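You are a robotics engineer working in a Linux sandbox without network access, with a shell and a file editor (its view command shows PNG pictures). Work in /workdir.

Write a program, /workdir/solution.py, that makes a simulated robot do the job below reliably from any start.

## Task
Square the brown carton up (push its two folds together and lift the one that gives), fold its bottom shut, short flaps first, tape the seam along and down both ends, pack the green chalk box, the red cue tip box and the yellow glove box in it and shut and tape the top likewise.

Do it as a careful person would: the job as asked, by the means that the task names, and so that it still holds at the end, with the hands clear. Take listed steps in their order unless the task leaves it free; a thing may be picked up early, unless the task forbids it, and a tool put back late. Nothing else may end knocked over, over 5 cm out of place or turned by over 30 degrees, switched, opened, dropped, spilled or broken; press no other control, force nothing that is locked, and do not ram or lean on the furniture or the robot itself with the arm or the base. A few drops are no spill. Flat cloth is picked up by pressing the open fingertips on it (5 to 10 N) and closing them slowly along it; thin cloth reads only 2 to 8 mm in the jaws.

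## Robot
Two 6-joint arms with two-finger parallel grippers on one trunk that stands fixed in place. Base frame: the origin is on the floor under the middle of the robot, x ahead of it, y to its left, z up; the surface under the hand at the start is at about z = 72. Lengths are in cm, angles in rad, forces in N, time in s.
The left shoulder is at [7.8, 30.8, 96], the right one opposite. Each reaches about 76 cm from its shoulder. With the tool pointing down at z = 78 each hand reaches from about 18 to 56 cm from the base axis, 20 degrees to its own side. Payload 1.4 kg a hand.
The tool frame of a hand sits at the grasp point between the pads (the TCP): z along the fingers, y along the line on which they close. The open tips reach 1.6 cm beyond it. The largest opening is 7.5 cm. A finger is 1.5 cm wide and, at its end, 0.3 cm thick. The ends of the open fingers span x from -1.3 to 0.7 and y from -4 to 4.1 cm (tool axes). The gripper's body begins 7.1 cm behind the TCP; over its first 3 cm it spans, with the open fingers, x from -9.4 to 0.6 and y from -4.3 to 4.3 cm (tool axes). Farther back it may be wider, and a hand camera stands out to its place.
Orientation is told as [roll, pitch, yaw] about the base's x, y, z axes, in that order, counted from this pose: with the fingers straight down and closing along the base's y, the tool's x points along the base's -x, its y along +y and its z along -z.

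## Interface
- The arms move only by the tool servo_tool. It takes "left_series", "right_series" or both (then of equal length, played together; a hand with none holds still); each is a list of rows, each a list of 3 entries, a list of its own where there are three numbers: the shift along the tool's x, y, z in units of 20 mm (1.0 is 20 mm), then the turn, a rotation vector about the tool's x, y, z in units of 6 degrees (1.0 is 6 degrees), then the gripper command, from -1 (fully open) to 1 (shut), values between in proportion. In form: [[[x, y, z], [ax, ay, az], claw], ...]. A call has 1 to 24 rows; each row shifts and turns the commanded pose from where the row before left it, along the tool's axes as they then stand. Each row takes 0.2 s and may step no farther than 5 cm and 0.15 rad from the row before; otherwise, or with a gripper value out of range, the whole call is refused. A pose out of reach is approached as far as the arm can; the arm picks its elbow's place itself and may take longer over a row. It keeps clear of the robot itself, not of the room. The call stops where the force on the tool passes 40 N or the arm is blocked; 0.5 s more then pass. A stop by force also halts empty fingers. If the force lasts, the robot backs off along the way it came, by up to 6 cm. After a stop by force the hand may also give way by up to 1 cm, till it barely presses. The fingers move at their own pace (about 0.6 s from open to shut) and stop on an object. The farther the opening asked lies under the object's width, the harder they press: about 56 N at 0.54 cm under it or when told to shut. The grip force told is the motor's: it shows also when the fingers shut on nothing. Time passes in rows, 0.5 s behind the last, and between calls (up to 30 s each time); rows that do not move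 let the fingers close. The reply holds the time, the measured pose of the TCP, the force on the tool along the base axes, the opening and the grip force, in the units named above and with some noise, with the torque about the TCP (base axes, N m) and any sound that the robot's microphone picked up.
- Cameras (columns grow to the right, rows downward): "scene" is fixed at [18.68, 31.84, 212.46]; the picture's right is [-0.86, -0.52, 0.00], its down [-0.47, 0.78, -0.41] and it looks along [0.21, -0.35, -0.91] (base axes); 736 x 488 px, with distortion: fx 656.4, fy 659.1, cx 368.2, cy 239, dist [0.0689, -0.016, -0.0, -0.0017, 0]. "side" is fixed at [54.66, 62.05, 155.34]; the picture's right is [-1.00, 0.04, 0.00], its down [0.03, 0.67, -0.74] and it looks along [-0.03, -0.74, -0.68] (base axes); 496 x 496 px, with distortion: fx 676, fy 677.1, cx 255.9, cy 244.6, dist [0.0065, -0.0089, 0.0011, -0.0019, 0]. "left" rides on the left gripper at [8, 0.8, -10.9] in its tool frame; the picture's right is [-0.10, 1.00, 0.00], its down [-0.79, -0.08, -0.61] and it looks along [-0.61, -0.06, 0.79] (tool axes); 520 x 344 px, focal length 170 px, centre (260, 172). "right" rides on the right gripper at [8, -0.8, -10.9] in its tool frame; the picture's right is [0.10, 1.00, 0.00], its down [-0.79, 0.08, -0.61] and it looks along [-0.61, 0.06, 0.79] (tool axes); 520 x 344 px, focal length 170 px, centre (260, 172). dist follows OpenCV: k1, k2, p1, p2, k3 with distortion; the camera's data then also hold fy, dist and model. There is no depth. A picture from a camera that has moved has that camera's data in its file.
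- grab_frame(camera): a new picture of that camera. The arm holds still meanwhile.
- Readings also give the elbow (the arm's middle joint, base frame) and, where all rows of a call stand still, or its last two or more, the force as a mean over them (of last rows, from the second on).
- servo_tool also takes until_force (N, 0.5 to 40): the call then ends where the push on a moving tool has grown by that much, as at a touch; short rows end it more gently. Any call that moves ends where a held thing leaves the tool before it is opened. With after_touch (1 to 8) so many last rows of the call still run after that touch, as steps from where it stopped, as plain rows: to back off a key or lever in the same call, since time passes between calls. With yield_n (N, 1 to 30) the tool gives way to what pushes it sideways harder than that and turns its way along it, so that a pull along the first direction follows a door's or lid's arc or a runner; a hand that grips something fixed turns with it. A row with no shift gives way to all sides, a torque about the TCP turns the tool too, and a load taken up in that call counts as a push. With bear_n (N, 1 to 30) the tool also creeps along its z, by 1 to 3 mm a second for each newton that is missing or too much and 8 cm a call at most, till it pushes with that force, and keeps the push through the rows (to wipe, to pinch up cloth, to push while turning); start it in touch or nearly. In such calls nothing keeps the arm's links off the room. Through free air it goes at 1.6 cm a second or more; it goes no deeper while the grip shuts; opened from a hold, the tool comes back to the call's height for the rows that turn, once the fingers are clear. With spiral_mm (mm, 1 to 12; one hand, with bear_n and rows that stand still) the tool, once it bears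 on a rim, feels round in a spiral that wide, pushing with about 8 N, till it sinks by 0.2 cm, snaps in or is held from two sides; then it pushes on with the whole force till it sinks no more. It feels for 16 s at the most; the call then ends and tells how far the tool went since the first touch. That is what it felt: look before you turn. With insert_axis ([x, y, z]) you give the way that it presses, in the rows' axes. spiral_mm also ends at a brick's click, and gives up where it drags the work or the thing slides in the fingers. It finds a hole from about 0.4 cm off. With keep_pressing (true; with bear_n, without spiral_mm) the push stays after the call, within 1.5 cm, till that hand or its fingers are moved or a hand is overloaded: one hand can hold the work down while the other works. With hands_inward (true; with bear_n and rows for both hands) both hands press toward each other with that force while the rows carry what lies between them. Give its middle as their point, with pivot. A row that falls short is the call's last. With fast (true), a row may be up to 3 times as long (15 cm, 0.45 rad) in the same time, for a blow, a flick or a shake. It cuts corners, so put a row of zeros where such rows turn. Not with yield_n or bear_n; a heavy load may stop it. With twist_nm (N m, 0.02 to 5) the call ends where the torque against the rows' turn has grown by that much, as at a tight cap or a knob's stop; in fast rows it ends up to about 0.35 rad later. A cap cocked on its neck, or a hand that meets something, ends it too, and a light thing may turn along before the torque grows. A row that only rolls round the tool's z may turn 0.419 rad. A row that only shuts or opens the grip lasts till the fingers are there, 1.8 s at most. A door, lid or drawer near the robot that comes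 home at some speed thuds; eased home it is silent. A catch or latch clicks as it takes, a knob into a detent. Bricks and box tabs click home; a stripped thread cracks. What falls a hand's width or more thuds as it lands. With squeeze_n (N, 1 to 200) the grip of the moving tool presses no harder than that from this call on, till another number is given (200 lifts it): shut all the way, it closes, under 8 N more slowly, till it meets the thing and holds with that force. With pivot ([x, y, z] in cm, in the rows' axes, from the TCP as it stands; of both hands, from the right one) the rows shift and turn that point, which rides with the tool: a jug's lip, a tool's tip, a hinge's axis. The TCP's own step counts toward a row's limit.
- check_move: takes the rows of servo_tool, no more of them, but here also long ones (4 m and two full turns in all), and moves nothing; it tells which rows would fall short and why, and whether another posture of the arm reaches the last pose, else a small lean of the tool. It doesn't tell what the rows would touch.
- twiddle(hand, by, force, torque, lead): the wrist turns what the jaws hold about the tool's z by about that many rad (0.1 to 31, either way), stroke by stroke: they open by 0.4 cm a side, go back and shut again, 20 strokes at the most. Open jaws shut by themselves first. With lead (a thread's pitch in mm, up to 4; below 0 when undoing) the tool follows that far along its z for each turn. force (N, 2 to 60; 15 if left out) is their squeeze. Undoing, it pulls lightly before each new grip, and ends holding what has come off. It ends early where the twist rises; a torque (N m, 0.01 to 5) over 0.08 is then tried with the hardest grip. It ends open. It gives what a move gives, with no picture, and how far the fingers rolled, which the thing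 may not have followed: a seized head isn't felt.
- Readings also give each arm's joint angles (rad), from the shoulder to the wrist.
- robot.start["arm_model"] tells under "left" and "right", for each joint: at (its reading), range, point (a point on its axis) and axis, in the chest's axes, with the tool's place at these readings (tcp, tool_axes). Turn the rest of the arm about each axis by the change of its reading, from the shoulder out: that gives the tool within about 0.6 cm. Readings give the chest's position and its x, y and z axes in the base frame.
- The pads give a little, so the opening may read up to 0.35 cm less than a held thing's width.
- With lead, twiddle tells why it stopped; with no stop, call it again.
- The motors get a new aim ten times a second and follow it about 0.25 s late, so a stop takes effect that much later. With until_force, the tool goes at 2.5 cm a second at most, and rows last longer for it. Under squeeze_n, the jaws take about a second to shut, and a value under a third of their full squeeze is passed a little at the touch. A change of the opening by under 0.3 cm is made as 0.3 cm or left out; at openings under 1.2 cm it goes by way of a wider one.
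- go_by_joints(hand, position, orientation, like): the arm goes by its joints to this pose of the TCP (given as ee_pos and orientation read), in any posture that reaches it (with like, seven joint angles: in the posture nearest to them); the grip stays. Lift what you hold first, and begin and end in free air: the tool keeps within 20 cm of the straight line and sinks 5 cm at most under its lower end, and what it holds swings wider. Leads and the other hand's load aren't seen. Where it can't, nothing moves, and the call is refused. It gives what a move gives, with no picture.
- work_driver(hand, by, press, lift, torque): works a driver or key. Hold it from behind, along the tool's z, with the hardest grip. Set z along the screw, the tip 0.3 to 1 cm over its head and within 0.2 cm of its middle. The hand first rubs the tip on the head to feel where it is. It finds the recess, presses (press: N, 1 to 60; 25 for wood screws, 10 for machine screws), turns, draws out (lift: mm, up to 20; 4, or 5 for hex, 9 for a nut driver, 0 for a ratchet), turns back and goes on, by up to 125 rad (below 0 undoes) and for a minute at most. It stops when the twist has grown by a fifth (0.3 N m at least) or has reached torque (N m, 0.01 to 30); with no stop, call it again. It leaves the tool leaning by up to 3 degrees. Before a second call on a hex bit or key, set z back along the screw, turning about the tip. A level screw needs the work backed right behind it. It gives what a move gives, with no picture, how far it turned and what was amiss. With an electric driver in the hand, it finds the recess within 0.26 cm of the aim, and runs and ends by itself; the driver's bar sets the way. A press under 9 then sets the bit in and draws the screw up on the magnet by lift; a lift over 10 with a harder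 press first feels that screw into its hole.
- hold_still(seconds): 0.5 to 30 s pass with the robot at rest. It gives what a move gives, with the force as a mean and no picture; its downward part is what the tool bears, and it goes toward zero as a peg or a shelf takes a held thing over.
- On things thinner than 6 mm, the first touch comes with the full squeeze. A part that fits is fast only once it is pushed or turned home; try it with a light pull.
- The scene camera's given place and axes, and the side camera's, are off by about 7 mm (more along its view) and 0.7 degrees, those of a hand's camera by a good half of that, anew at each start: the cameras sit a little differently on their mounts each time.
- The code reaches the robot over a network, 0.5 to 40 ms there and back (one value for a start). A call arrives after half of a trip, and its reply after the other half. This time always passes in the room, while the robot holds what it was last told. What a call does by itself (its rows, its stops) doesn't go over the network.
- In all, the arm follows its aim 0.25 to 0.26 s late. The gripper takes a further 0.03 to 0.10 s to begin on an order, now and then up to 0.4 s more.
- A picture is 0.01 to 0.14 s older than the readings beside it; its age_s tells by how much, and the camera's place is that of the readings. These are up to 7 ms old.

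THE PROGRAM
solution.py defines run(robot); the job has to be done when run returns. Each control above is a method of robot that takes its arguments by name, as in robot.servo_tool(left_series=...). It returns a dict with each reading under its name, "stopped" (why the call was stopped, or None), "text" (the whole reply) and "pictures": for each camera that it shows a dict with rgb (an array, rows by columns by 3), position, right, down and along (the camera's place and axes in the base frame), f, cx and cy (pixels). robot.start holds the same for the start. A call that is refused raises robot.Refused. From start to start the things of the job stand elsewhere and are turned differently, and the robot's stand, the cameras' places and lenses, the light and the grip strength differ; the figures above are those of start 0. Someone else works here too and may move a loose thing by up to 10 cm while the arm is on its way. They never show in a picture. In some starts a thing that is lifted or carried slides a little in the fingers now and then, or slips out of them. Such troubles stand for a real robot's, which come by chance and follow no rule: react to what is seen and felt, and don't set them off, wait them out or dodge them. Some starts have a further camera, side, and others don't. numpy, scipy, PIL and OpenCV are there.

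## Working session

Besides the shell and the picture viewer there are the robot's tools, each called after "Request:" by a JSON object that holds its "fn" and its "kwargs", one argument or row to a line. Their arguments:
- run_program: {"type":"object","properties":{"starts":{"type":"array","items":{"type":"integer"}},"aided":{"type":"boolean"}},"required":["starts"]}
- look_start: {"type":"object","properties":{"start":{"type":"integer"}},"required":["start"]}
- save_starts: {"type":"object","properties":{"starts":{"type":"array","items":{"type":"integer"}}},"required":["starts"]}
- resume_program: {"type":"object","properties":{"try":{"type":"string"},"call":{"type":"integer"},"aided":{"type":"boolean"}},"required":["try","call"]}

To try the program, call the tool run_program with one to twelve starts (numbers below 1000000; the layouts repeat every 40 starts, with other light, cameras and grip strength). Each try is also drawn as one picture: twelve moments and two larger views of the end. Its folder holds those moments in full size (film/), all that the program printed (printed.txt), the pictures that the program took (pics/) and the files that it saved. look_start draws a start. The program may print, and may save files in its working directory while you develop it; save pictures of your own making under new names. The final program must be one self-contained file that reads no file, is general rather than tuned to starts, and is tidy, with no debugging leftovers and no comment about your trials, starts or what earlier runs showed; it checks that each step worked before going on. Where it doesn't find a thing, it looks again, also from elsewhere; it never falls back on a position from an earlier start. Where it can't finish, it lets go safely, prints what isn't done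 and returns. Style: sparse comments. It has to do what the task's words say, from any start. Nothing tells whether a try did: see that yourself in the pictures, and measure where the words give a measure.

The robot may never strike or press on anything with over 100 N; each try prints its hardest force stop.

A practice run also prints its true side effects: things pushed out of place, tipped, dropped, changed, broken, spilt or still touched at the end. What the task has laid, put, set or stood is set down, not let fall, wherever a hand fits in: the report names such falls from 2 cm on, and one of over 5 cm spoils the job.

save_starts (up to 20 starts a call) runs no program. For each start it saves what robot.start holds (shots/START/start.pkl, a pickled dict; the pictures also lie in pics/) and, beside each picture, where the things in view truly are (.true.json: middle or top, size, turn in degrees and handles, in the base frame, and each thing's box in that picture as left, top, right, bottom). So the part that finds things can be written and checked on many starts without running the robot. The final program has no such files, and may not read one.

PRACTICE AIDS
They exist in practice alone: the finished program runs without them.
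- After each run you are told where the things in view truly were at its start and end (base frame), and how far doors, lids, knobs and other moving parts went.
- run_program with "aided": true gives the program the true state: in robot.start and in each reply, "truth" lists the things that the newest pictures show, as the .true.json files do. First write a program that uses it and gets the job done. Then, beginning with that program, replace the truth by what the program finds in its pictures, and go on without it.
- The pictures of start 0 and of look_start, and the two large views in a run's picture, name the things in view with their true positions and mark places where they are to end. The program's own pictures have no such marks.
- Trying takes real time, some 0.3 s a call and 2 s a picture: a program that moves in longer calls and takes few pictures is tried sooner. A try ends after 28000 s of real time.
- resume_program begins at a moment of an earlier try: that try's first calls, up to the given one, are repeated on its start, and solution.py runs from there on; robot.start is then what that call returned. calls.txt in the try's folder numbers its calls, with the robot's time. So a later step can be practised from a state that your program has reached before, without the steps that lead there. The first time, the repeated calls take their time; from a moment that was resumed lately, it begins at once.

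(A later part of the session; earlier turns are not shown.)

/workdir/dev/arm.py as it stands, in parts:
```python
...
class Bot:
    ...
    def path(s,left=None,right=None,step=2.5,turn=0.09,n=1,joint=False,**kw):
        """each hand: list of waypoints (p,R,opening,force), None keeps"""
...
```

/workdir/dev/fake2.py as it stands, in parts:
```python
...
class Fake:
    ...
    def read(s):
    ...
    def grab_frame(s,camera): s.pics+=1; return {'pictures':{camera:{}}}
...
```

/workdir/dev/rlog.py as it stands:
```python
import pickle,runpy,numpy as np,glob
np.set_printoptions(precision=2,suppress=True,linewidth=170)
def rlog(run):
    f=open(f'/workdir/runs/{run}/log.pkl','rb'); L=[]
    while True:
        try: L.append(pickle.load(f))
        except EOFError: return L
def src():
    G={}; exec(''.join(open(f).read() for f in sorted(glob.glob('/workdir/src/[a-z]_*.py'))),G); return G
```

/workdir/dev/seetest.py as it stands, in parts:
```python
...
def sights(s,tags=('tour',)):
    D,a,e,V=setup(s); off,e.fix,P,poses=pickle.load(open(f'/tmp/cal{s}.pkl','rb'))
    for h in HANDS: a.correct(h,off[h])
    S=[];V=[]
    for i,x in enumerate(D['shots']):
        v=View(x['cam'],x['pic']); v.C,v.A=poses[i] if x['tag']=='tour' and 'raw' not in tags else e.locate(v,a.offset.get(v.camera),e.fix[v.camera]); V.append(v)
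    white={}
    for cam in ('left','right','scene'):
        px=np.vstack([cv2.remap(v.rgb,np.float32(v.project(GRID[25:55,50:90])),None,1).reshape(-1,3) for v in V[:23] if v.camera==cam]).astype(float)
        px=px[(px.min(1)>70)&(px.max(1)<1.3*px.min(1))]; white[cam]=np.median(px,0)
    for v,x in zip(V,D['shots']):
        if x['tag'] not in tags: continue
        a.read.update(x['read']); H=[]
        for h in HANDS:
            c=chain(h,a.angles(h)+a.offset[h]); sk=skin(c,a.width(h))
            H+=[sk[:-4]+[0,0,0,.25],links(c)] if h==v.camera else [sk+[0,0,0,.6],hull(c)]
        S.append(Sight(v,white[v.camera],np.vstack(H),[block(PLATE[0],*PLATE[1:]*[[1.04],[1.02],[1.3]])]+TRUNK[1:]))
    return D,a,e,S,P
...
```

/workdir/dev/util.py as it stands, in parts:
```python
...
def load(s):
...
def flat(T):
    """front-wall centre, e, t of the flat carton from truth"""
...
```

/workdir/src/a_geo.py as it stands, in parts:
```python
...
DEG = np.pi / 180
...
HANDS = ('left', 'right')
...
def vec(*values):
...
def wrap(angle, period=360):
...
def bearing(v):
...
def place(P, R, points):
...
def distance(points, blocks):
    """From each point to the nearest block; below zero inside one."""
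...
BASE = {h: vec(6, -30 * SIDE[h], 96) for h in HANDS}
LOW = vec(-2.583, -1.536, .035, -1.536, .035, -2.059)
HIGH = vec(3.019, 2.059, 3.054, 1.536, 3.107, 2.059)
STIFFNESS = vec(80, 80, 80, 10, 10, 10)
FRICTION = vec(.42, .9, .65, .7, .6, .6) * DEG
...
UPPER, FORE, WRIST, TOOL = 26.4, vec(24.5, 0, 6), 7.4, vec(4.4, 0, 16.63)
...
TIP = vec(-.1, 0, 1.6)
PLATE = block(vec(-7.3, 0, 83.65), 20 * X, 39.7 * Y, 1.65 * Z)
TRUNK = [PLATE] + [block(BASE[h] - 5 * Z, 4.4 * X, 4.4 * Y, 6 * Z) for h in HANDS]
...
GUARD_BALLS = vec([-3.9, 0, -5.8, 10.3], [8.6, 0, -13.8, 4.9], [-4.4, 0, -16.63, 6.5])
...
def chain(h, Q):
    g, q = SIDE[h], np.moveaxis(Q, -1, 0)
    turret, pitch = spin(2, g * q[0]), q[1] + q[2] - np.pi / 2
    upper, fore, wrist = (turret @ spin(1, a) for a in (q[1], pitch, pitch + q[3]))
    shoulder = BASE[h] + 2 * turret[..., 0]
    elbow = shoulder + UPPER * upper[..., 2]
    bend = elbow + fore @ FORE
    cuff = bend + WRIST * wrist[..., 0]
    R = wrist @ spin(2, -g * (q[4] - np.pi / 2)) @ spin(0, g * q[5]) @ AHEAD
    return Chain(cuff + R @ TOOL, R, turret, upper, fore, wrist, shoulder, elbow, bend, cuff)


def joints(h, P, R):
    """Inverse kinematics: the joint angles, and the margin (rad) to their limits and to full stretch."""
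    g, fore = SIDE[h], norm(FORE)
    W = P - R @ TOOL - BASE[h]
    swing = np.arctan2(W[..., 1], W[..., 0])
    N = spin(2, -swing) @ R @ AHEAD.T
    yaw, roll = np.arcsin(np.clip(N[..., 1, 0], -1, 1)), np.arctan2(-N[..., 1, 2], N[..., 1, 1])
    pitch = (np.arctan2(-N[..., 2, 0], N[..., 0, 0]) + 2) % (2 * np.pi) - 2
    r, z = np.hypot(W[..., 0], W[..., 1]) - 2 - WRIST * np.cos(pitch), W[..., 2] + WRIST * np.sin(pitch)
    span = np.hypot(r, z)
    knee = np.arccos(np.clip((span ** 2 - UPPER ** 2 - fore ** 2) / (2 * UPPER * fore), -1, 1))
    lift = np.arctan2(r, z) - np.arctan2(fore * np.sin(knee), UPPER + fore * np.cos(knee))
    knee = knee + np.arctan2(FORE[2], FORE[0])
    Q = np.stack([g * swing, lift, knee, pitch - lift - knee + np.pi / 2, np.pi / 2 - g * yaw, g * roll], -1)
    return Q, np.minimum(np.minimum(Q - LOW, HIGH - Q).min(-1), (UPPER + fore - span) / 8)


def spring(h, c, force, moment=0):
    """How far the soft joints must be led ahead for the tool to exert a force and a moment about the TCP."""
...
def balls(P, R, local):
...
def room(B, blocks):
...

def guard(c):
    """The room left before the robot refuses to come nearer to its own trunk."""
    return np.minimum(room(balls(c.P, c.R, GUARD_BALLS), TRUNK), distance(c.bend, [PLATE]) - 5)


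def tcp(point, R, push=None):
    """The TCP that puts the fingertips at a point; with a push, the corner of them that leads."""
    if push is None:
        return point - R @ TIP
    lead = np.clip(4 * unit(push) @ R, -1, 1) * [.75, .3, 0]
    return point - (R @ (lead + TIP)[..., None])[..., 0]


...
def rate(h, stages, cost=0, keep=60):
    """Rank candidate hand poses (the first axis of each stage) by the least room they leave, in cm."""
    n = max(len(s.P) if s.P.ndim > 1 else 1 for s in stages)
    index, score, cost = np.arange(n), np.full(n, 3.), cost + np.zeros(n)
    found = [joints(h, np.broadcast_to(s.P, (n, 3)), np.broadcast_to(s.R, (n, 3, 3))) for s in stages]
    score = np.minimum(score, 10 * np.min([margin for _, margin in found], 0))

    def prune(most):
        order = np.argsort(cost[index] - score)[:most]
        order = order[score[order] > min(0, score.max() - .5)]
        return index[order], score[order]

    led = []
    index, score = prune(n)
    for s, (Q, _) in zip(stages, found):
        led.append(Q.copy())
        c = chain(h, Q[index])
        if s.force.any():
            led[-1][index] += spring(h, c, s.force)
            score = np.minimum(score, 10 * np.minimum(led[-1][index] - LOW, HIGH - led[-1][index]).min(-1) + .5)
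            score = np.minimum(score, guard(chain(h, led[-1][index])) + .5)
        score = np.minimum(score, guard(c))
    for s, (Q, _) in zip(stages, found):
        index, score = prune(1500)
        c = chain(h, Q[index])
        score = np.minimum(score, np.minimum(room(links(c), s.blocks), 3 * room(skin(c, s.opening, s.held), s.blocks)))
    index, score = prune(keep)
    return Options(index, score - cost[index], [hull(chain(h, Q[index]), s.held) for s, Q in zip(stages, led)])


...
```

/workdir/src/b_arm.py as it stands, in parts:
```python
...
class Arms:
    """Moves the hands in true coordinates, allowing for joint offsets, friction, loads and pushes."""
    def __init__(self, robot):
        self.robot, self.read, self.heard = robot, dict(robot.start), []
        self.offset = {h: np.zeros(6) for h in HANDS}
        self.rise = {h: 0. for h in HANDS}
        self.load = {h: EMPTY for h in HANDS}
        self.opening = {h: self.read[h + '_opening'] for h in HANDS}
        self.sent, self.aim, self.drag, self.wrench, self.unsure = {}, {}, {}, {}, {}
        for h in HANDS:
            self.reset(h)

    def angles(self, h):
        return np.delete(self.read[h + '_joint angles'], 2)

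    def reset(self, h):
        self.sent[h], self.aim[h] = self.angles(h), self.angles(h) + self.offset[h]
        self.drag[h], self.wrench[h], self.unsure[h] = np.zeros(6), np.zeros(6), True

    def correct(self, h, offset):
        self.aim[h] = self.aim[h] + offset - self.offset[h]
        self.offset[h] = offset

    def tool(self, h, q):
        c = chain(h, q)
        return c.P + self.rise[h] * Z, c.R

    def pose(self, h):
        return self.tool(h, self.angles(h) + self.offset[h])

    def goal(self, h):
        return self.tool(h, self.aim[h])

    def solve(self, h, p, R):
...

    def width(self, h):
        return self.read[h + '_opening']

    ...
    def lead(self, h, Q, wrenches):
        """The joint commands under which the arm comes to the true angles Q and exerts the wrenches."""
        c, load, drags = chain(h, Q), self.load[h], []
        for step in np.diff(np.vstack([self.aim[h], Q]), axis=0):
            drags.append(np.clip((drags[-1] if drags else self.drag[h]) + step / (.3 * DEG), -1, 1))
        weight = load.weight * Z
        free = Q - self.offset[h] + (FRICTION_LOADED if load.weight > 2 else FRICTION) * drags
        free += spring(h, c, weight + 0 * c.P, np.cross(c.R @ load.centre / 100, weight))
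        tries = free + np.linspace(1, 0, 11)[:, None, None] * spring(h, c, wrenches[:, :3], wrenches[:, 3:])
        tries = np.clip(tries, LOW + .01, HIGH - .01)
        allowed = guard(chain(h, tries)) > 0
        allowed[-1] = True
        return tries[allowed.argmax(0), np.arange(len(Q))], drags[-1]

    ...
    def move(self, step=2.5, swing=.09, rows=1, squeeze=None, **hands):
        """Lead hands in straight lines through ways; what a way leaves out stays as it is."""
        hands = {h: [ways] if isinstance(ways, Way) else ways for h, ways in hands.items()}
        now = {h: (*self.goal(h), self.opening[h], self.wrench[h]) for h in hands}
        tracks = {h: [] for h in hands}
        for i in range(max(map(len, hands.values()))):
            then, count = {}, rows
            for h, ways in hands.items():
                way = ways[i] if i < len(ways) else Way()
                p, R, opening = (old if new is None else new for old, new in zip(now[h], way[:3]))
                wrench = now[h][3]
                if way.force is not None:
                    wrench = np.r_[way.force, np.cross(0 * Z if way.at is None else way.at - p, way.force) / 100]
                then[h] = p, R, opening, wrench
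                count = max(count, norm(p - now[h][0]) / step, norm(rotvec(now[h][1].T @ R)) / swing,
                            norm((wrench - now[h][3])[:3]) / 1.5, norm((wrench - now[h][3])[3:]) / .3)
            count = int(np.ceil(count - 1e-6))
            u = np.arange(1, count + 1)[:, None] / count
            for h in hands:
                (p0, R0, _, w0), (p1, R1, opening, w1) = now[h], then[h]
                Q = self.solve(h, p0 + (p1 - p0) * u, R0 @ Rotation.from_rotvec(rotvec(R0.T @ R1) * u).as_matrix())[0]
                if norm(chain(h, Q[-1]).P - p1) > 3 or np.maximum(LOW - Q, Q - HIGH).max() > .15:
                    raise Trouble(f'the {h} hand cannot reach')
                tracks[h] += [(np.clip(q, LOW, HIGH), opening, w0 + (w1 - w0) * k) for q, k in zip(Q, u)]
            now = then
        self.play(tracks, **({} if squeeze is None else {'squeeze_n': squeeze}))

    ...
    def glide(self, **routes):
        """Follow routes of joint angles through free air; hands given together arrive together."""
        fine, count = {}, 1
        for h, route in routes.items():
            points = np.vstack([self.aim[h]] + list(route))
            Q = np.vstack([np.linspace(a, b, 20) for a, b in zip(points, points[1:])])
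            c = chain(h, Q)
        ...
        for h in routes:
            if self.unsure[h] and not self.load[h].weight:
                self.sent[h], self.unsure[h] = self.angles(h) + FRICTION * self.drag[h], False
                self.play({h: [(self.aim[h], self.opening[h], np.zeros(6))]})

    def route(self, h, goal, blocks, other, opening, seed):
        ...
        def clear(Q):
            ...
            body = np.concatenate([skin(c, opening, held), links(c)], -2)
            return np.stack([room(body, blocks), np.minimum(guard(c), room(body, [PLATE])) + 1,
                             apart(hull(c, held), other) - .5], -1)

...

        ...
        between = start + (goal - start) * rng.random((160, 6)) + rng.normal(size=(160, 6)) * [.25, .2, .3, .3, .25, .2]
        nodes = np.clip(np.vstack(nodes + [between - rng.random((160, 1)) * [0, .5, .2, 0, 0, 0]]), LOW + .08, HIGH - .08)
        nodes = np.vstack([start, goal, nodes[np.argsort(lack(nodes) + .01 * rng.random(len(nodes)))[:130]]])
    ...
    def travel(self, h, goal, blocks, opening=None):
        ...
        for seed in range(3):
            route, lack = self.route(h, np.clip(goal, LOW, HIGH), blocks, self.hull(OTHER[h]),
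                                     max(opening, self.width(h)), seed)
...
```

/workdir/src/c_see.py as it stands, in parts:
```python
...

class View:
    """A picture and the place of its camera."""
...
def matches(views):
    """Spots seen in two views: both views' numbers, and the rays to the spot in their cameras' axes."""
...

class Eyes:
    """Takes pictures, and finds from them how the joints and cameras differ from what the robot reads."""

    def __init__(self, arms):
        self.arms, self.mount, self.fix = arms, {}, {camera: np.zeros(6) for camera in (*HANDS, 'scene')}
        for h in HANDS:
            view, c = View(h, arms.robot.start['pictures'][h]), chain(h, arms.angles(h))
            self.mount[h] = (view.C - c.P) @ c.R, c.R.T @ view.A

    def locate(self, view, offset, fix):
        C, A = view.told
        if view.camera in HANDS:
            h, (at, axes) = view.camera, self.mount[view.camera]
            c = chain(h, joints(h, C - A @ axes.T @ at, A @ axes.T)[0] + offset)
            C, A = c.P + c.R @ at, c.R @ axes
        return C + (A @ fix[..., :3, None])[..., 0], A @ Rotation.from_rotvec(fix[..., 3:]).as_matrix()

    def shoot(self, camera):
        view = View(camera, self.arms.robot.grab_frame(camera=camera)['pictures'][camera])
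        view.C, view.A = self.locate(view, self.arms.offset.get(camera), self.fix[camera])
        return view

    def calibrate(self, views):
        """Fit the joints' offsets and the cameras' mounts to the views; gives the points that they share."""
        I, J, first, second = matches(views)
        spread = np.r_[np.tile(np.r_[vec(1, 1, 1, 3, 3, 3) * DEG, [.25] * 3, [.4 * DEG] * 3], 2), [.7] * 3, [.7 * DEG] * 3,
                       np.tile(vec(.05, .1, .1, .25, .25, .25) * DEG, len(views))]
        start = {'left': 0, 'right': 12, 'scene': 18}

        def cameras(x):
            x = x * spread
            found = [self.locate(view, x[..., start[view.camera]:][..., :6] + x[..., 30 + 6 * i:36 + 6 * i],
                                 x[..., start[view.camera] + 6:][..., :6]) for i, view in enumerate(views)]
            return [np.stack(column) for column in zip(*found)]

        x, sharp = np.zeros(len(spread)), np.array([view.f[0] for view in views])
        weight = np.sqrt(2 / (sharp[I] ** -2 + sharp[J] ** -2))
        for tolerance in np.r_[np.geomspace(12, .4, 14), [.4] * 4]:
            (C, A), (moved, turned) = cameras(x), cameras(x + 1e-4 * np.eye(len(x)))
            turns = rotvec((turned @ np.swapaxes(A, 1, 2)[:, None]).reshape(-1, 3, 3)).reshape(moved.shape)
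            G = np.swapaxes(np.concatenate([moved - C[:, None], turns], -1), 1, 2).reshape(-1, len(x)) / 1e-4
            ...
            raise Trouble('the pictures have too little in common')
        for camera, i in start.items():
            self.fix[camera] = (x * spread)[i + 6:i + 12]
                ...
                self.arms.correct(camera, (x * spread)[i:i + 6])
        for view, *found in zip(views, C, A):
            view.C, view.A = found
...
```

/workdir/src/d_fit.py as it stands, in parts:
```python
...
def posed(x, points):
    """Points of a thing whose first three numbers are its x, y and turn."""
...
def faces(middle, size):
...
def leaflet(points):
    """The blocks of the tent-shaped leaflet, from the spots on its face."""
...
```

```bash
cd /workdir; python3 - <<'EOF'
p='src/a_geo.py'; s=open(p).read()
s=s.replace("""STIFFNESS = vec(""","""# Set by the calibration: true less read joint angles, and how far each arm's base lies from its place.
OFFSET = {h: np.zeros(6) for h in HANDS}
SHIFT = {h: np.zeros(3) for h in HANDS}
STIFFNESS = vec(""")
s=s.replace("shoulder = BASE[h] + 2 * turret[..., 0]","shoulder = BASE[h] + SHIFT[h] + 2 * turret[..., 0]")
s=s.replace("W = P - R @ TOOL - BASE[h]\n","W = P - R @ TOOL - BASE[h] - SHIFT[h]\n")
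s=s.replace("return Q, np.minimum(np.minimum(Q - LOW, HIGH - Q).min(-1), (UPPER + fore - span) / 8)","return Q, np.minimum(slack(h, Q), (UPPER + fore - span) / 8)")
s=s.replace('''def joints(h, P, R):''','''def slack(h, Q):
    return np.minimum(Q - OFFSET[h] - LOW, HIGH - Q + OFFSET[h]).min(-1)


def limited(h, Q, margin=0):
    return np.clip(Q, LOW + OFFSET[h] + margin, HIGH + OFFSET[h] - margin)


def joints(h, P, R):''')
old=s[s.index("def guard(c):"):s.index("def tcp(")]
s=s.replace(old,'''def guard(h, Q):
    """The room left before the robot, going by its readings, refuses to come nearer to its own trunk."""
    c = chain(h, Q - OFFSET[h])
    return np.minimum(room(balls(c.P - SHIFT[h], c.R, GUARD_BALLS), TRUNK), distance(c.bend - SHIFT[h], [PLATE]) - 5)


''')
s=s.replace("10 * np.minimum(led[-1][index] - LOW, HIGH - led[-1][index]).min(-1) + .5","10 * slack(h, led[-1][index]) + .5")
s=s.replace("guard(chain(h, led[-1][index]))","guard(h, led[-1][index])").replace("np.minimum(score, guard(c))","np.minimum(score, guard(h, Q[index]))")
s=s.replace("""        c = chain(h, Q[index])
        if s.force.any():
            led[-1][index] += spring(h, c, s.force)""","""        if s.force.any():
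            led[-1][index] += spring(h, chain(h, Q[index]), s.force)""")
open(p,'w').write(s)

p='src/b_arm.py'; s=open(p).read()
s=s.replace("""        self.offset = {h: np.zeros(6) for h in HANDS}
        self.rise = {h: 0. for h in HANDS}
""","")
old=s[s.index("    def angles(self, h):"):s.index("    def width(self, h):")]
s=s.replace(old,'''    def angles(self, h):
        return np.delete(self.read[h + '_joint angles'], 2) + OFFSET[h]

    def reset(self, h):
        self.sent[h], self.aim[h] = self.angles(h) - OFFSET[h], self.angles(h)
        self.drag[h], self.wrench[h], self.unsure[h] = np.zeros(6), np.zeros(6), True

    def correct(self, h, offset, shift):
        self.aim[h] = self.aim[h] + offset
        OFFSET[h], SHIFT[h] = OFFSET[h] + offset, SHIFT[h] + shift

    def pose(self, h):
        return chain(h, self.angles(h))[:2]

    def goal(self, h):
        return chain(h, self.aim[h])[:2]

    def hull(self, h):
        return hull(chain(h, self.angles(h)), self.load[h].balls)

''')
s=s.replace("free = Q - self.offset[h] + (","free = Q + (")
s=s.replace("""        tries = np.clip(tries, LOW + .01, HIGH - .01)
        allowed = guard(chain(h, tries)) > 0
""","""        tries = limited(h, tries, .01)
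        allowed = guard(h, tries) > 0
""").replace("return tries[allowed.argmax(0), np.arange(len(Q))], drags[-1]","return tries[allowed.argmax(0), np.arange(len(Q))] - OFFSET[h], drags[-1]")
s=s.replace("self.solve(h, ","joints(h, ").replace("np.maximum(LOW - Q, Q - HIGH).max() > .15","slack(h, Q).min() < -.15").replace("(np.clip(q, LOW, HIGH), opening","(limited(h, q), opening")
s=s.replace("= self.angles(h) + FRICTION * self.drag[h], False","= self.angles(h) - OFFSET[h] + FRICTION * self.drag[h], False")
s=s.replace("np.minimum(guard(c), room","np.minimum(guard(h, Q), room")
s=s.replace("np.clip(np.vstack(nodes + [between - rng.random((160, 1)) * [0, .5, .2, 0, 0, 0]]), LOW + .08, HIGH - .08)","limited(h, np.vstack(nodes + [between - rng.random((160, 1)) * [0, .5, .2, 0, 0, 0]]), .08)")
s=s.replace("np.clip(goal, LOW, HIGH)","limited(h, goal)")
open(p,'w').write(s)

p='src/c_see.py'; s=open(p).read()
old=s[s.index("class Eyes:"):s.index("        x, sharp = ")]
s=s.replace(old,'''class Eyes:
    """Takes pictures, and finds from them how the joints and cameras differ from what the robot reads."""

    def __init__(self, arms):
        self.arms, self.mount, self.fix = arms, {}, {camera: np.zeros(6) for camera in (*HANDS, 'scene')}
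        self.home = {h: arms.angles(h) for h in HANDS}
        for h in HANDS:
            view, c = View(h, arms.robot.start['pictures'][h]), chain(h, self.home[h])
            self.mount[h] = (view.C - c.P) @ c.R, c.R.T @ view.A

    def locate(self, view, fix, offset=0, shift=0):
        C, A = view.told
        if view.camera in HANDS:
            h, (at, axes) = view.camera, self.mount[view.camera]
            c = chain(h, joints(h, C - A @ axes.T @ at + SHIFT[h], A @ axes.T)[0] + OFFSET[h] + offset)
            C, A = c.P + shift + c.R @ at, c.R @ axes
        return C + (A @ fix[..., :3, None])[..., 0], A @ Rotation.from_rotvec(fix[..., 3:]).as_matrix()

    def shoot(self, camera):
        view = View(camera, self.arms.robot.grab_frame(camera=camera)['pictures'][camera])
        view.C, view.A = self.locate(view, self.fix[camera])
        return view

    def calibrate(self, views):
        """Fit the joints' offsets and the cameras' mounts to the views; gives the points that they share."""
        I, J, first, second = matches(views)
        arm = np.r_[.3, .3, .4, [.4 * DEG] * 3, vec(.3, .25, .3, 2.5, 2.5, 2.5) * DEG, .45, .45, .15]
        spread = np.r_[arm, arm, .7, .7, 1, [.7 * DEG] * 3, np.tile(vec(.15, .1, .1, .2, .25, .25) * DEG, len(views))]

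        def errors(x, camera):
            """The fingertips are read nearly right at the start, whatever the offsets."""
            x = (x * spread)[..., 15 * (*HANDS, 'scene').index(camera):]
            if camera == 'scene':
                return x[..., :6], 0, 0
            offset, home = x[..., 6:12] + SAG, self.home[camera]
            return x[..., :6], offset, x[..., 12:15] + chain(camera, home).P - chain(camera, home + offset).P

        def cameras(x):
            known, play = {camera: errors(x, camera) for camera in self.fix}, (x * spread)[..., 36:]
            found = [self.locate(view, fix, offset + play[..., 6 * i:6 * i + 6], shift)
                     for i, view in enumerate(views) for fix, offset, shift in [known[view.camera]]]
            return [np.stack(column) for column in zip(*found)]

''')
old=s[s.index("        for camera, i in start.items():"):s.index("        for view, *found in zip")]
s=s.replace(old,'''        for camera in self.fix:
            self.fix[camera], offset, shift = errors(x, camera)
            if camera in HANDS:
                self.arms.correct(camera, offset, shift)
''')
s=s.replace("class View:","SAG = vec(0, .5, .2, 0, 0, 0) * DEG\n\n\nclass View:")
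open(p,'w').write(s)
EOF
cat > dev/caltest.py <<'EOF'
import sys,time; sys.path.insert(0,'/workdir/dev')
from rlog import *; import util
globals().update(src())
class R: pass
def setup(s,**k):
    for h in HANDS: OFFSET[h]=np.zeros(6); SHIFT[h]=np.zeros(3)
    D=pickle.load(open(f'/workdir/runs/070_start{s}/cap.pkl','rb')); r=R(); r.start=D['start']; a=Arms(r); e=Eyes(a)
    V=[View(x['cam'],x['pic']) for x in D['shots'] if x['tag']=='tour']
    return D,a,e,V
if __name__=='__main__':
  for s in (0,3,13,22,31):
    D,a,e,V=setup(s); t=time.time(); P=e.calibrate(V); x,err,I,J=e.debug
    print(s,'%.0fs'%(time.time()-t),(abs(err)<.8).sum(),'med %.2f'%np.median(abs(err[abs(err)<1.5])),'play %.2f'%x[36:-6].std(),OFFSET['left']/DEG,OFFSET['right']/DEG,SHIFT['left'],SHIFT['right'])
    print('    touch',[(h,np.round((c.P+c.R@(TIP+np.clip(-4*c.R[2],-1,1)*[.75,.3,0]))[2]-(72 if h=='right' else 72.85),2).item()) for h,q,f in D['touches'] for c in [chain(h,q+OFFSET[h])]])
    pickle.dump((dict(OFFSET),dict(SHIFT),e.fix,P,[(v.C,v.A) for v in V]),open(f'/tmp/cal{s}.pkl','wb'))
EOF
python3 - <<'EOF'
p='/workdir/dev/seetest.py'; s=open(p).read()
s=s.replace("off,e.fix,P","off,sh,e.fix,P").replace("a.correct(h,off[h])","a.correct(h,off[h],sh[h])").replace("e.locate(v,a.offset.get(v.camera),e.fix[v.camera])","e.locate(v,e.fix[v.camera])").replace("a.angles(h)+a.offset[h]","a.angles(h)")
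open(p,'w').write(s)
EOF
cat > dev/acc.py <<'EOF'
import sys; sys.path.insert(0,'/workdir/dev')
from seetest import *
for s in (0,3,13,22,31):
    D,a,e,S,P=sights(s,('tour','low','raw')); T=D['truth']; L=leaflet(P); c,ee,t=util.flat(T); mid=c+7.5*ee
    def err(f,c,y,per=180): return '%s'%(np.r_[f.x[:2]-c[:2],wrap(f.x[2]-y,per),f.x[3:]]).round(1)
    f=fit([S[10],S[21],S[22]],lambda x:{'brown':posed(x,FLAT)},[*mid[:2],bearing(ee)],[1,1,3],L); print(s,'flat',err(f,mid,bearing(ee)),end=' ')
    for nm,K in (('left',S[:11]),('right',S[11:22]),('scene',S[22:])):
        g=fit(K,lambda x:{'brown':posed(x,FLAT)+x[:,3,None,None,None]*Z},[*f.x,0],[.5,.5,1,.5],L); print(nm,err(g,mid,bearing(ee)),end=' ')
    print('\n   low-flat',*[k.view.camera[0]+'%s'%(g.x[:2]-f.x[:2]).round(1) for k in S[23:] for g in [fit([k],lambda x:{'brown':posed(x,FLAT)},f.x,[.5,.5,1],L)]])
    print('   boxes',*[err(fit([S[10],S[21],S[22]],lambda x:{n:posed(x,faces(size[2]/2*Z,size))},[*o['centre'][:2],o['yaw']],[1,1,9],L),o['centre'],o['yaw']) for n,size in BOXES.items() for o in [[v for k,v in T.items() if k.startswith(n) and k.endswith('box')][0]]])
EOF
python3 dev/caltest.py; python3 dev/acc.py
```

```text
0 5s 4629 med 0.14 play 0.32 [-0.04  0.48  0.27  1.34  0.82 -1.  ] [-0.1   0.28  0.22  3.92 -2.54  0.49] [ 0.66 -0.15  0.19] [ 1.86 -0.57 -0.14]
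    touch [('right', -0.42), ('right', -0.42)]
3 4s 4743 med 0.16 play 0.53 [-0.24  0.42  0.26 -0.09 -1.69 -1.52] [-0.07  0.35  0.17  0.33  0.78 -0.43] [0.22 0.21 0.28] [-0.05  0.27  0.27]
    touch [('left', -0.16), ('left', -0.34), ('right', -0.21), ('right', -0.18)]
13 5s 4966 med 0.11 play 0.33 [-0.1   0.58  0.24 -2.48 -2.04 -1.08] [-0.19  0.53  0.22 -0.8   1.36 -1.09] [-0.81  0.63  0.39] [-0.54  0.45  0.52]
    touch [('left', -0.3), ('left', -0.28), ('right', -0.0), ('right', 0.13)]
22 5s 3771 med 0.13 play 0.33 [-0.11  0.44  0.19 -1.25  0.18  0.07] [-0.22  0.49  0.25  4.06 -0.97 -2.59] [-0.61  0.29  0.33] [ 1.7   0.58 -0.01]
    touch [('left', -0.33), ('left', -0.46), ('right', -0.75), ('right', -0.75)]
31 4s 4595 med 0.17 play 0.77 [-0.05  0.33  0.33 -4.2   0.15 -1.64] [-0.07  0.4   0.22 -2.29  1.77 -0.08] [-1.41 -0.76  0.52] [-1.09 -0.09  0.48]
    touch [('left', 0.0), ('left', -0.0), ('right', -0.07), ('right', -0.01)]
0 flat [0.1 0.  0.7] left [ 0.1 -0.6  0.4 -0.3] right [ 0.2  0.   0.2 -0.2] scene [-0.1 -0.1 -0.   0.4] 
   low-flat l[ 0.1 -0.2] l[ 0.  -0.6] l[-0.3 -0.3] r[-0.4  0.2] r[-0.5 -0.1] r[-0.7 -0.3] r[-0.3  0.1]
   boxes [ 0.2  0.  -0.1] [0.1 0.2 0.9] [-0.   0.  -1.2]
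3 flat [-0.3 -0.3  0.6] left [-0.3 -0.3  0.6  0.4] right [-0.4 -0.1  0.1  0. ] scene [-0.5 -0.2 -0.4  0.3] 
   low-flat l[-0.1 -0.2] l[ 0.6 -0.1] l[-0.2 -0.2] l[-0.1 -0.2] r[-0.3  0.2] r[-0.1  0. ] r[-0.4  0.5] r[-0.4  0.3]
   boxes [ 0.  -0.2  1.1] [ 0.  -0.  -0.9] [-0.  -0.1 -0.8]
13 flat [-0.7 -0.1  0. ] left [-0.6 -0.3 -0.3 -0.1] right [-0.8 -0.1 -0.9 -0. ] scene [-0.8 -0.2 -0.3  0.1] 
   low-flat l[ 0.1 -0.4] l[-0.1 -0.2] l[-1.2  0.1] l[0.1 0.1] r[-0.2 -0.1] r[ 0.1 -0.4] r[-1.   0.5] r[-0.1  0.1]
   boxes [-0.3  0.   0.3] [-0.5 -0.2  0.5] [-0.4 -0.1 -0.4]
22 flat [-0.5  0.   0.1] left [-0.4 -0.1  1.1 -0. ] right [-0.6  0.1  0.1 -0.3] scene [-0.6  0.1 -0.4  0.2] 
   low-flat l[-0.1 -0.2] l[ 0.4 -0. ] l[-0.1 -0.4] l[-0.4 -0.2] r[-0.4  0.3] r[-0.1 -0.6] r[-0.1  0.5] r[-0.2  0.1]
   boxes [-0.4  0.4  1.9] [-0.4  0.4  0.8] [-0.2  0.5 -0.2]
31 flat [-0.6 -0.8  0.1] left [-0.7 -0.9 -1.6  0.1] right [-0.7 -0.6 -0.6  0.1] scene [-0.5 -0.8 -0.5  0.2] 
   low-flat l[ 0.3 -0.6] l[ 0.  -0.6] l[-0.4 -0.3] l[ 0.  -0.6] r[-0.3  0.3] r[ 0.6 -0.4] r[-0.1  0.1] r[3.8 1.7]
   boxes [-0.1 -0.7  1. ] [-0.1 -0.8 -1.1] [-0.3 -0.6 -2. ]
```

```bash
cd /workdir
for r in 017 019 030 044 045; do echo "#### $r"; sed -n '/^def run/,$p' runs/${r}_start2/solution.py; done; sed -n '/^def tip/,/^$/p;/^def standing/,/^def [a-z]*(/p;/^def gunframe/,$p' dev/arm.py | head -40
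```

```text
#### 017
def run(robot):
    b=Bot(robot)
    c=A([49.1,-1.1,72.]); e=rz(-135*D)@[1,0,0]; t=np.cross(Z,e)
    RL=frame(-Z+0.6*e+0.7*t,x=-t+.15*e); RR=frame(-Z-0.15*e,x=-t)
    far=c-11*e+.4*Z; near=c+26.2*e+.5*Z
    b.goq(left=(tip(far-2*e+2*Z,RL),RL,0),right=(tip(near+2*e+2*Z,RR),RR,0))
    b.touch(up=.3); 
    b.go(left=[b.goal('left')[0]+1.8*e-.1*Z],right=[tip(near,RR)],step=.5);  print(b.low('left'),b.low('right'))
    b.go(left=[None,None,None,5*e-3*Z],right=[None,None,None,-5*e]); b.show('at');print(b.low('left'),b.low('right')); b.snap(cams=('side','right','left'))
    b.mark()
    b.go(left=[None,None,None,21*e-3*Z],right=[None,None,None,-21*e]); b.show('at'); b.snap()
    p=b.goal('right')[0]
    for a in (1,2,3,4,6):
        b.go(right=[p+a*Z],step=.7); b.show(a); b.snap()
        if b.truth['brown carton left wall']['now']>8 or b.last['stopped']: break
    b.mark()
#### 019
def run(robot):
    b=Bot(robot)
    c=A([49.3,-1.0,72.]); e=rz(-135*D)@[1,0,0]; t=np.cross(Z,e)
    RR=frame(-Z-0.15*e,x=-t); B=c+11*e+.4*Z
    def arc(a,r=15,dn=1.6): return tip(B+r*(e*np.cos(a*D)+Z*np.sin(a*D))+.3*e-dn*Z,RR)
    for a,F in ((18,13),(28,8),(45,5),(60,4),(75,3),(90,2)):
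        b.go(right=[arc(a),None,None,-F*e],left=[None,None,None,F*e-3*Z],step=1.5); b.show(a); b.snap()
    b.mark()
    for a in (80,70,60):
        b.go(right=[arc(a),None,None,0*e],step=1.5); b.show(a,['right']); b.snap()
#### 030
def run(robot):
    b=Bot(robot)
    c=A([49.5,-1.0,72.]); e=rz(-135*D)@[1,0,0]; t=np.cross(Z,e)
    B=c+11*e+.4*Z; R=frame(-Z-0.15*e,x=-t)
    def arc(a): return [tip(B+15*(e*np.cos(a*D)+Z*np.sin(a*D))+.3*e-1.8*Z,R),R]
    def wall(a,F):
        d=e*np.cos(a*D)+Z*np.sin(a*D); n=e*np.sin(a*D)-Z*np.cos(a*D)
        return [tip(B+13*d+.5*n,R),R,None,-F*n]
    def lw(): return b.truth['brown carton left wall']['now']
    b.path(right=[arc(x)+[None,0*e] for x in range(80,29,-10)],left=[[None,None,None,0*e]],step=1.5); b.snap('rest')
    RL=frame(-Z+t,x=e); P=c+1*e-11.2*t+.4*Z
    p=b.goal('left')[0]
    b.path(left=[[p-2*e+1*Z],[p-4*e-10*t+6*Z],[tip(P-6*t+5*Z,RL),RL],[tip(P+.8*Z,RL)]])
    b.go(left=[tip(P,RL),RL,None,-10*Z],step=.5); b.show('hold',['left']); b.snap(cams=('side','left'))
    b.path(right=[arc(x)+[None,-3*e] for x in range(40,81,10)],step=1.5); b.mark()
    for top in (120,135,150):
        b.path(right=[wall(x,3) for x in range(90,top+1,5)],step=1.5); b.show(top); b.snap(f'at{top}')
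        b.path(right=[wall(x,0) for x in range(top-5,74,-5)]+[arc(65),arc(55)][:2 if top==120 else 1],step=1.5); b.snap('rest')
    b.mark()
#### 044
def run(robot):
    b=Bot(robot)
    c=A([49.7,-1.1,72.]); e=rz(-135*D)@[1,0,0]; t=np.cross(Z,e)
    B=c+11*e+.4*Z; R=frame(-Z-0.15*e,x=-t)
    def wall(a,F):
        d=e*np.cos(a*D)+Z*np.sin(a*D); n=e*np.sin(a*D)-Z*np.cos(a*D)
        return [tip(B+13*d+.5*n,R),R,None,-F*n]
    b.path(right=[wall(x,3) for x in range(80,136,5)],step=1.5); robot.hold_still(seconds=6)
    b.path(right=[wall(x,0) for x in range(130,74,-5)],step=1.5); b.snap('rest')
    p=b.goal('left')[0]
    b.path(left=[[p+1*Z,None,None,0*Z],[p-5*t+4*Z],[A([34,26,98]),DOWN]],right=[[b.goal('right')[0]+6*Z+2*e]])
    M=c+7.7*Z; R=frame(t-Z,x=t+Z); P=c+10.8*e-9.6*t+7*Z
    travel(b,'right',P-8*R[:,2],R,tube(M,e,t,Z),5); b.go(right=[P]); b.snap(); still(b,c)
    b.go(right=[None,None,0],n=7,squeeze_n=25); b.snap(); b.mark('pinched')
    def hand(m,a,yaw=0,up=0): Q=rz(yaw*D)@rm(-e*a*D); return [m*[1,1,0]+Z*(72+12.55*np.sin(a*D)+7.7*np.cos(a*D)+up)+Q@(P-M),Q@R]
    M1=A([41,-7,0]); mix=lambda k: M+(M1-M)*k
    b.path(right=[hand(mix(a/120),a,-max(a-40,0)*1.1,max(a-78,0)/8) for a in range(10,91,10)],step=1.2,turn=.06); b.snap()
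    t1=rz(-80*D)@t; b.path(right=[hand(M1+2*t1,90,-80,1.5)],step=1.5); b.go(right=hand(M1+2*t1,90,-80,0),step=.5); b.snap('down')
    for k in (0,-2,-4): b.go(right=hand(M1+k*t1,90,-80,0),step=.5); b.snap('drag')
    b.go(right=[None,None,3],n=4,squeeze_n=200); p,R=b.goal('right'); b.path(right=[[p-7*R[:,2]],[p-7*R[:,2]+4*Z]]); b.snap(); b.mark('stood'); assert b.truth['brown carton']['tilt']>88
    if not shorts(b,*rect(b),17.7): return
    b.mark('shorts')
    longs(b,*rect(b),17.7); b.mark('longs')
#### 045
def run(robot):
    b=Bot(robot)
    c=A([49.7,-1.1,72.]); e=rz(-135*D)@[1,0,0]; t=np.cross(Z,e)
    M=c+7.7*Z; R=frame(t-Z,x=t+Z); P=c+10.8*e-9.6*t+7*Z
    def hand(m,a,yaw=0,up=0): Q=rz(yaw*D)@rm(-e*a*D); return [m*[1,1,0]+Z*(72+12.55*np.sin(a*D)+7.7*np.cos(a*D)+up)+Q@(P-M),Q@R]
    M1=A([37,-9,0]); mix=lambda k: M+(M1-M)*k
    b.path(right=[hand(mix(a/120),a,-max(a-40,0)*1.1,max(a-78,0)/8) for a in range(10,91,10)],step=1.2,turn=.06)
    t1=rz(-80*D)@t; b.path(right=[hand(M1+4*t1,90,-80,1.5)],step=1.5); b.go(right=hand(M1+4*t1,90,-80,0),step=.5)
    b.go(right=hand(M1-2*t1,90,-80,0),step=.5)
    b.go(right=[None,None,3],n=4,squeeze_n=200); p,R=b.goal('right'); b.path(right=[[p-7*R[:,2]],[p-7*R[:,2]+4*Z]]); b.snap()
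    m,u,v=rect(b); travel(b,'right',A([36,-32,103]),rz(.5)@DOWN,carton(m,u,v,17.7),0); b.mark('stood')
    fold(b,'right',m,-u,10.9,17.3,135,lambda a:carton(m,u,v,17.7,(0,a)),True,5); b.mark('one')
    assert b.truth['brown carton left bottom flap']['now']>60
    m,u,v=rect(b); fold(b,'left',m,u,10.9,17.3,135,lambda a:carton(m,u,v,17.7,(a,80)),False,5); b.mark('two')
def tip(p,R,n=None):
    if n is None: return p-R@[-0.1,0,1.6]
    k=np.clip(4*(unit(n)@R),-1,1); return p-R@[-.15+.75*k[0],.3*k[1],1.6]
def gunpose(b):
    g=b.truth['red tape gun']; return A(g['centre']),rz(g['yaw']*D)
def gunsay(b,tag=''):
    g=b.truth['red tape gun']; print('   gun',tag,g['t'],g['centre'],g['yaw'],g['tilt'],g.get('handles'))
ROLLER=A([14.15,-5.05,0.1])
def gunframe(u,al):
def gunframe(u,al):
    f=-unit(u); x=np.cos(al*D)*f-np.sin(al*D)*Z; y=np.sin(al*D)*f+np.cos(al*D)*Z
    f=-unit(u); x=np.cos(al*D)*f-np.sin(al*D)*Z; y=np.sin(al*D)*f+np.cos(al*D)*Z
    return np.column_stack([x,y,np.cross(x,y)])
    return np.column_stack([x,y,np.cross(x,y)])
def gunhand(hold,at,u,al):
def gunhand(hold,at,u,al):
    G=gunframe(u,al); return [A(at,float)+G@(hold[0]-ROLLER),G@hold[1]]
    G=gunframe(u,al); return [A(at,float)+G@(hold[0]-ROLLER),G@hold[1]]
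def guninhand(b,h='right'):
def guninhand(b,h='right'):
    g=b.truth['red tape gun']; p,R=b.pose(h)
    g=b.truth['red tape gun']; p,R=b.pose(h)
    print('   gun t',g['t'],'centre in tool',R.T@(A(g['centre'])-p),'handle',R.T@(A(g['handles'][0])-p),'tilt',g['tilt'],'yaw',g['yaw'],'grip',b.last[h+'_grip_force'],'open',b.last[h+'_opening'],'M',b.last[h+'_moment'])
    print('   gun t',g['t'],'centre in tool',R.T@(A(g['centre'])-p),'handle',R.T@(A(g['handles'][0])-p),'tilt',g['tilt'],'yaw',g['yaw'],'grip',b.last[h+'_grip_force'],'open',b.last[h+'_opening'],'M',b.last[h+'_moment'])


def rollerat(b,h='right'):
    p,R=b.pose(h); G=R@b.hold[1].T; return p+G@(ROLLER-b.hold[0]),G
def gunshow(b,tag=''):
    r,G=rollerat(b); print(f"{tag} roller {r} pitch {np.arctan2(-G[2,0],G[2,1])/D:.1f} lean {np.arcsin(G[2,2])/D:.1f} F {b.last['right_force']} M {b.last['right_moment']} open {b.last['right_opening']}")
def gunforce(w,at,F):
    F=A(F,float); return w+[None,np.r_[F,np.cross((A(at,float)-w[0])/100,F)]]
def standing(b):
def standing(b):
    """centre on table, u (to near end), v (to front wall), shear, from truth"""
    """centre on table, u (to near end), v (to front wall), shear, from truth"""
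    c=b.truth['brown carton']; u=rz(c['yaw']*D)@[1,0,0]
    c=b.truth['brown carton']; u=rz(c['yaw']*D)@[1,0,0]
    f=A(c['centre']); k=A(b.truth['brown carton back wall']['centre']); m=(f+k)/2; m[2]=72
    f=A(c['centre']); k=A(b.truth['brown carton back wall']['centre']); m=(f+k)/2; m[2]=72
```

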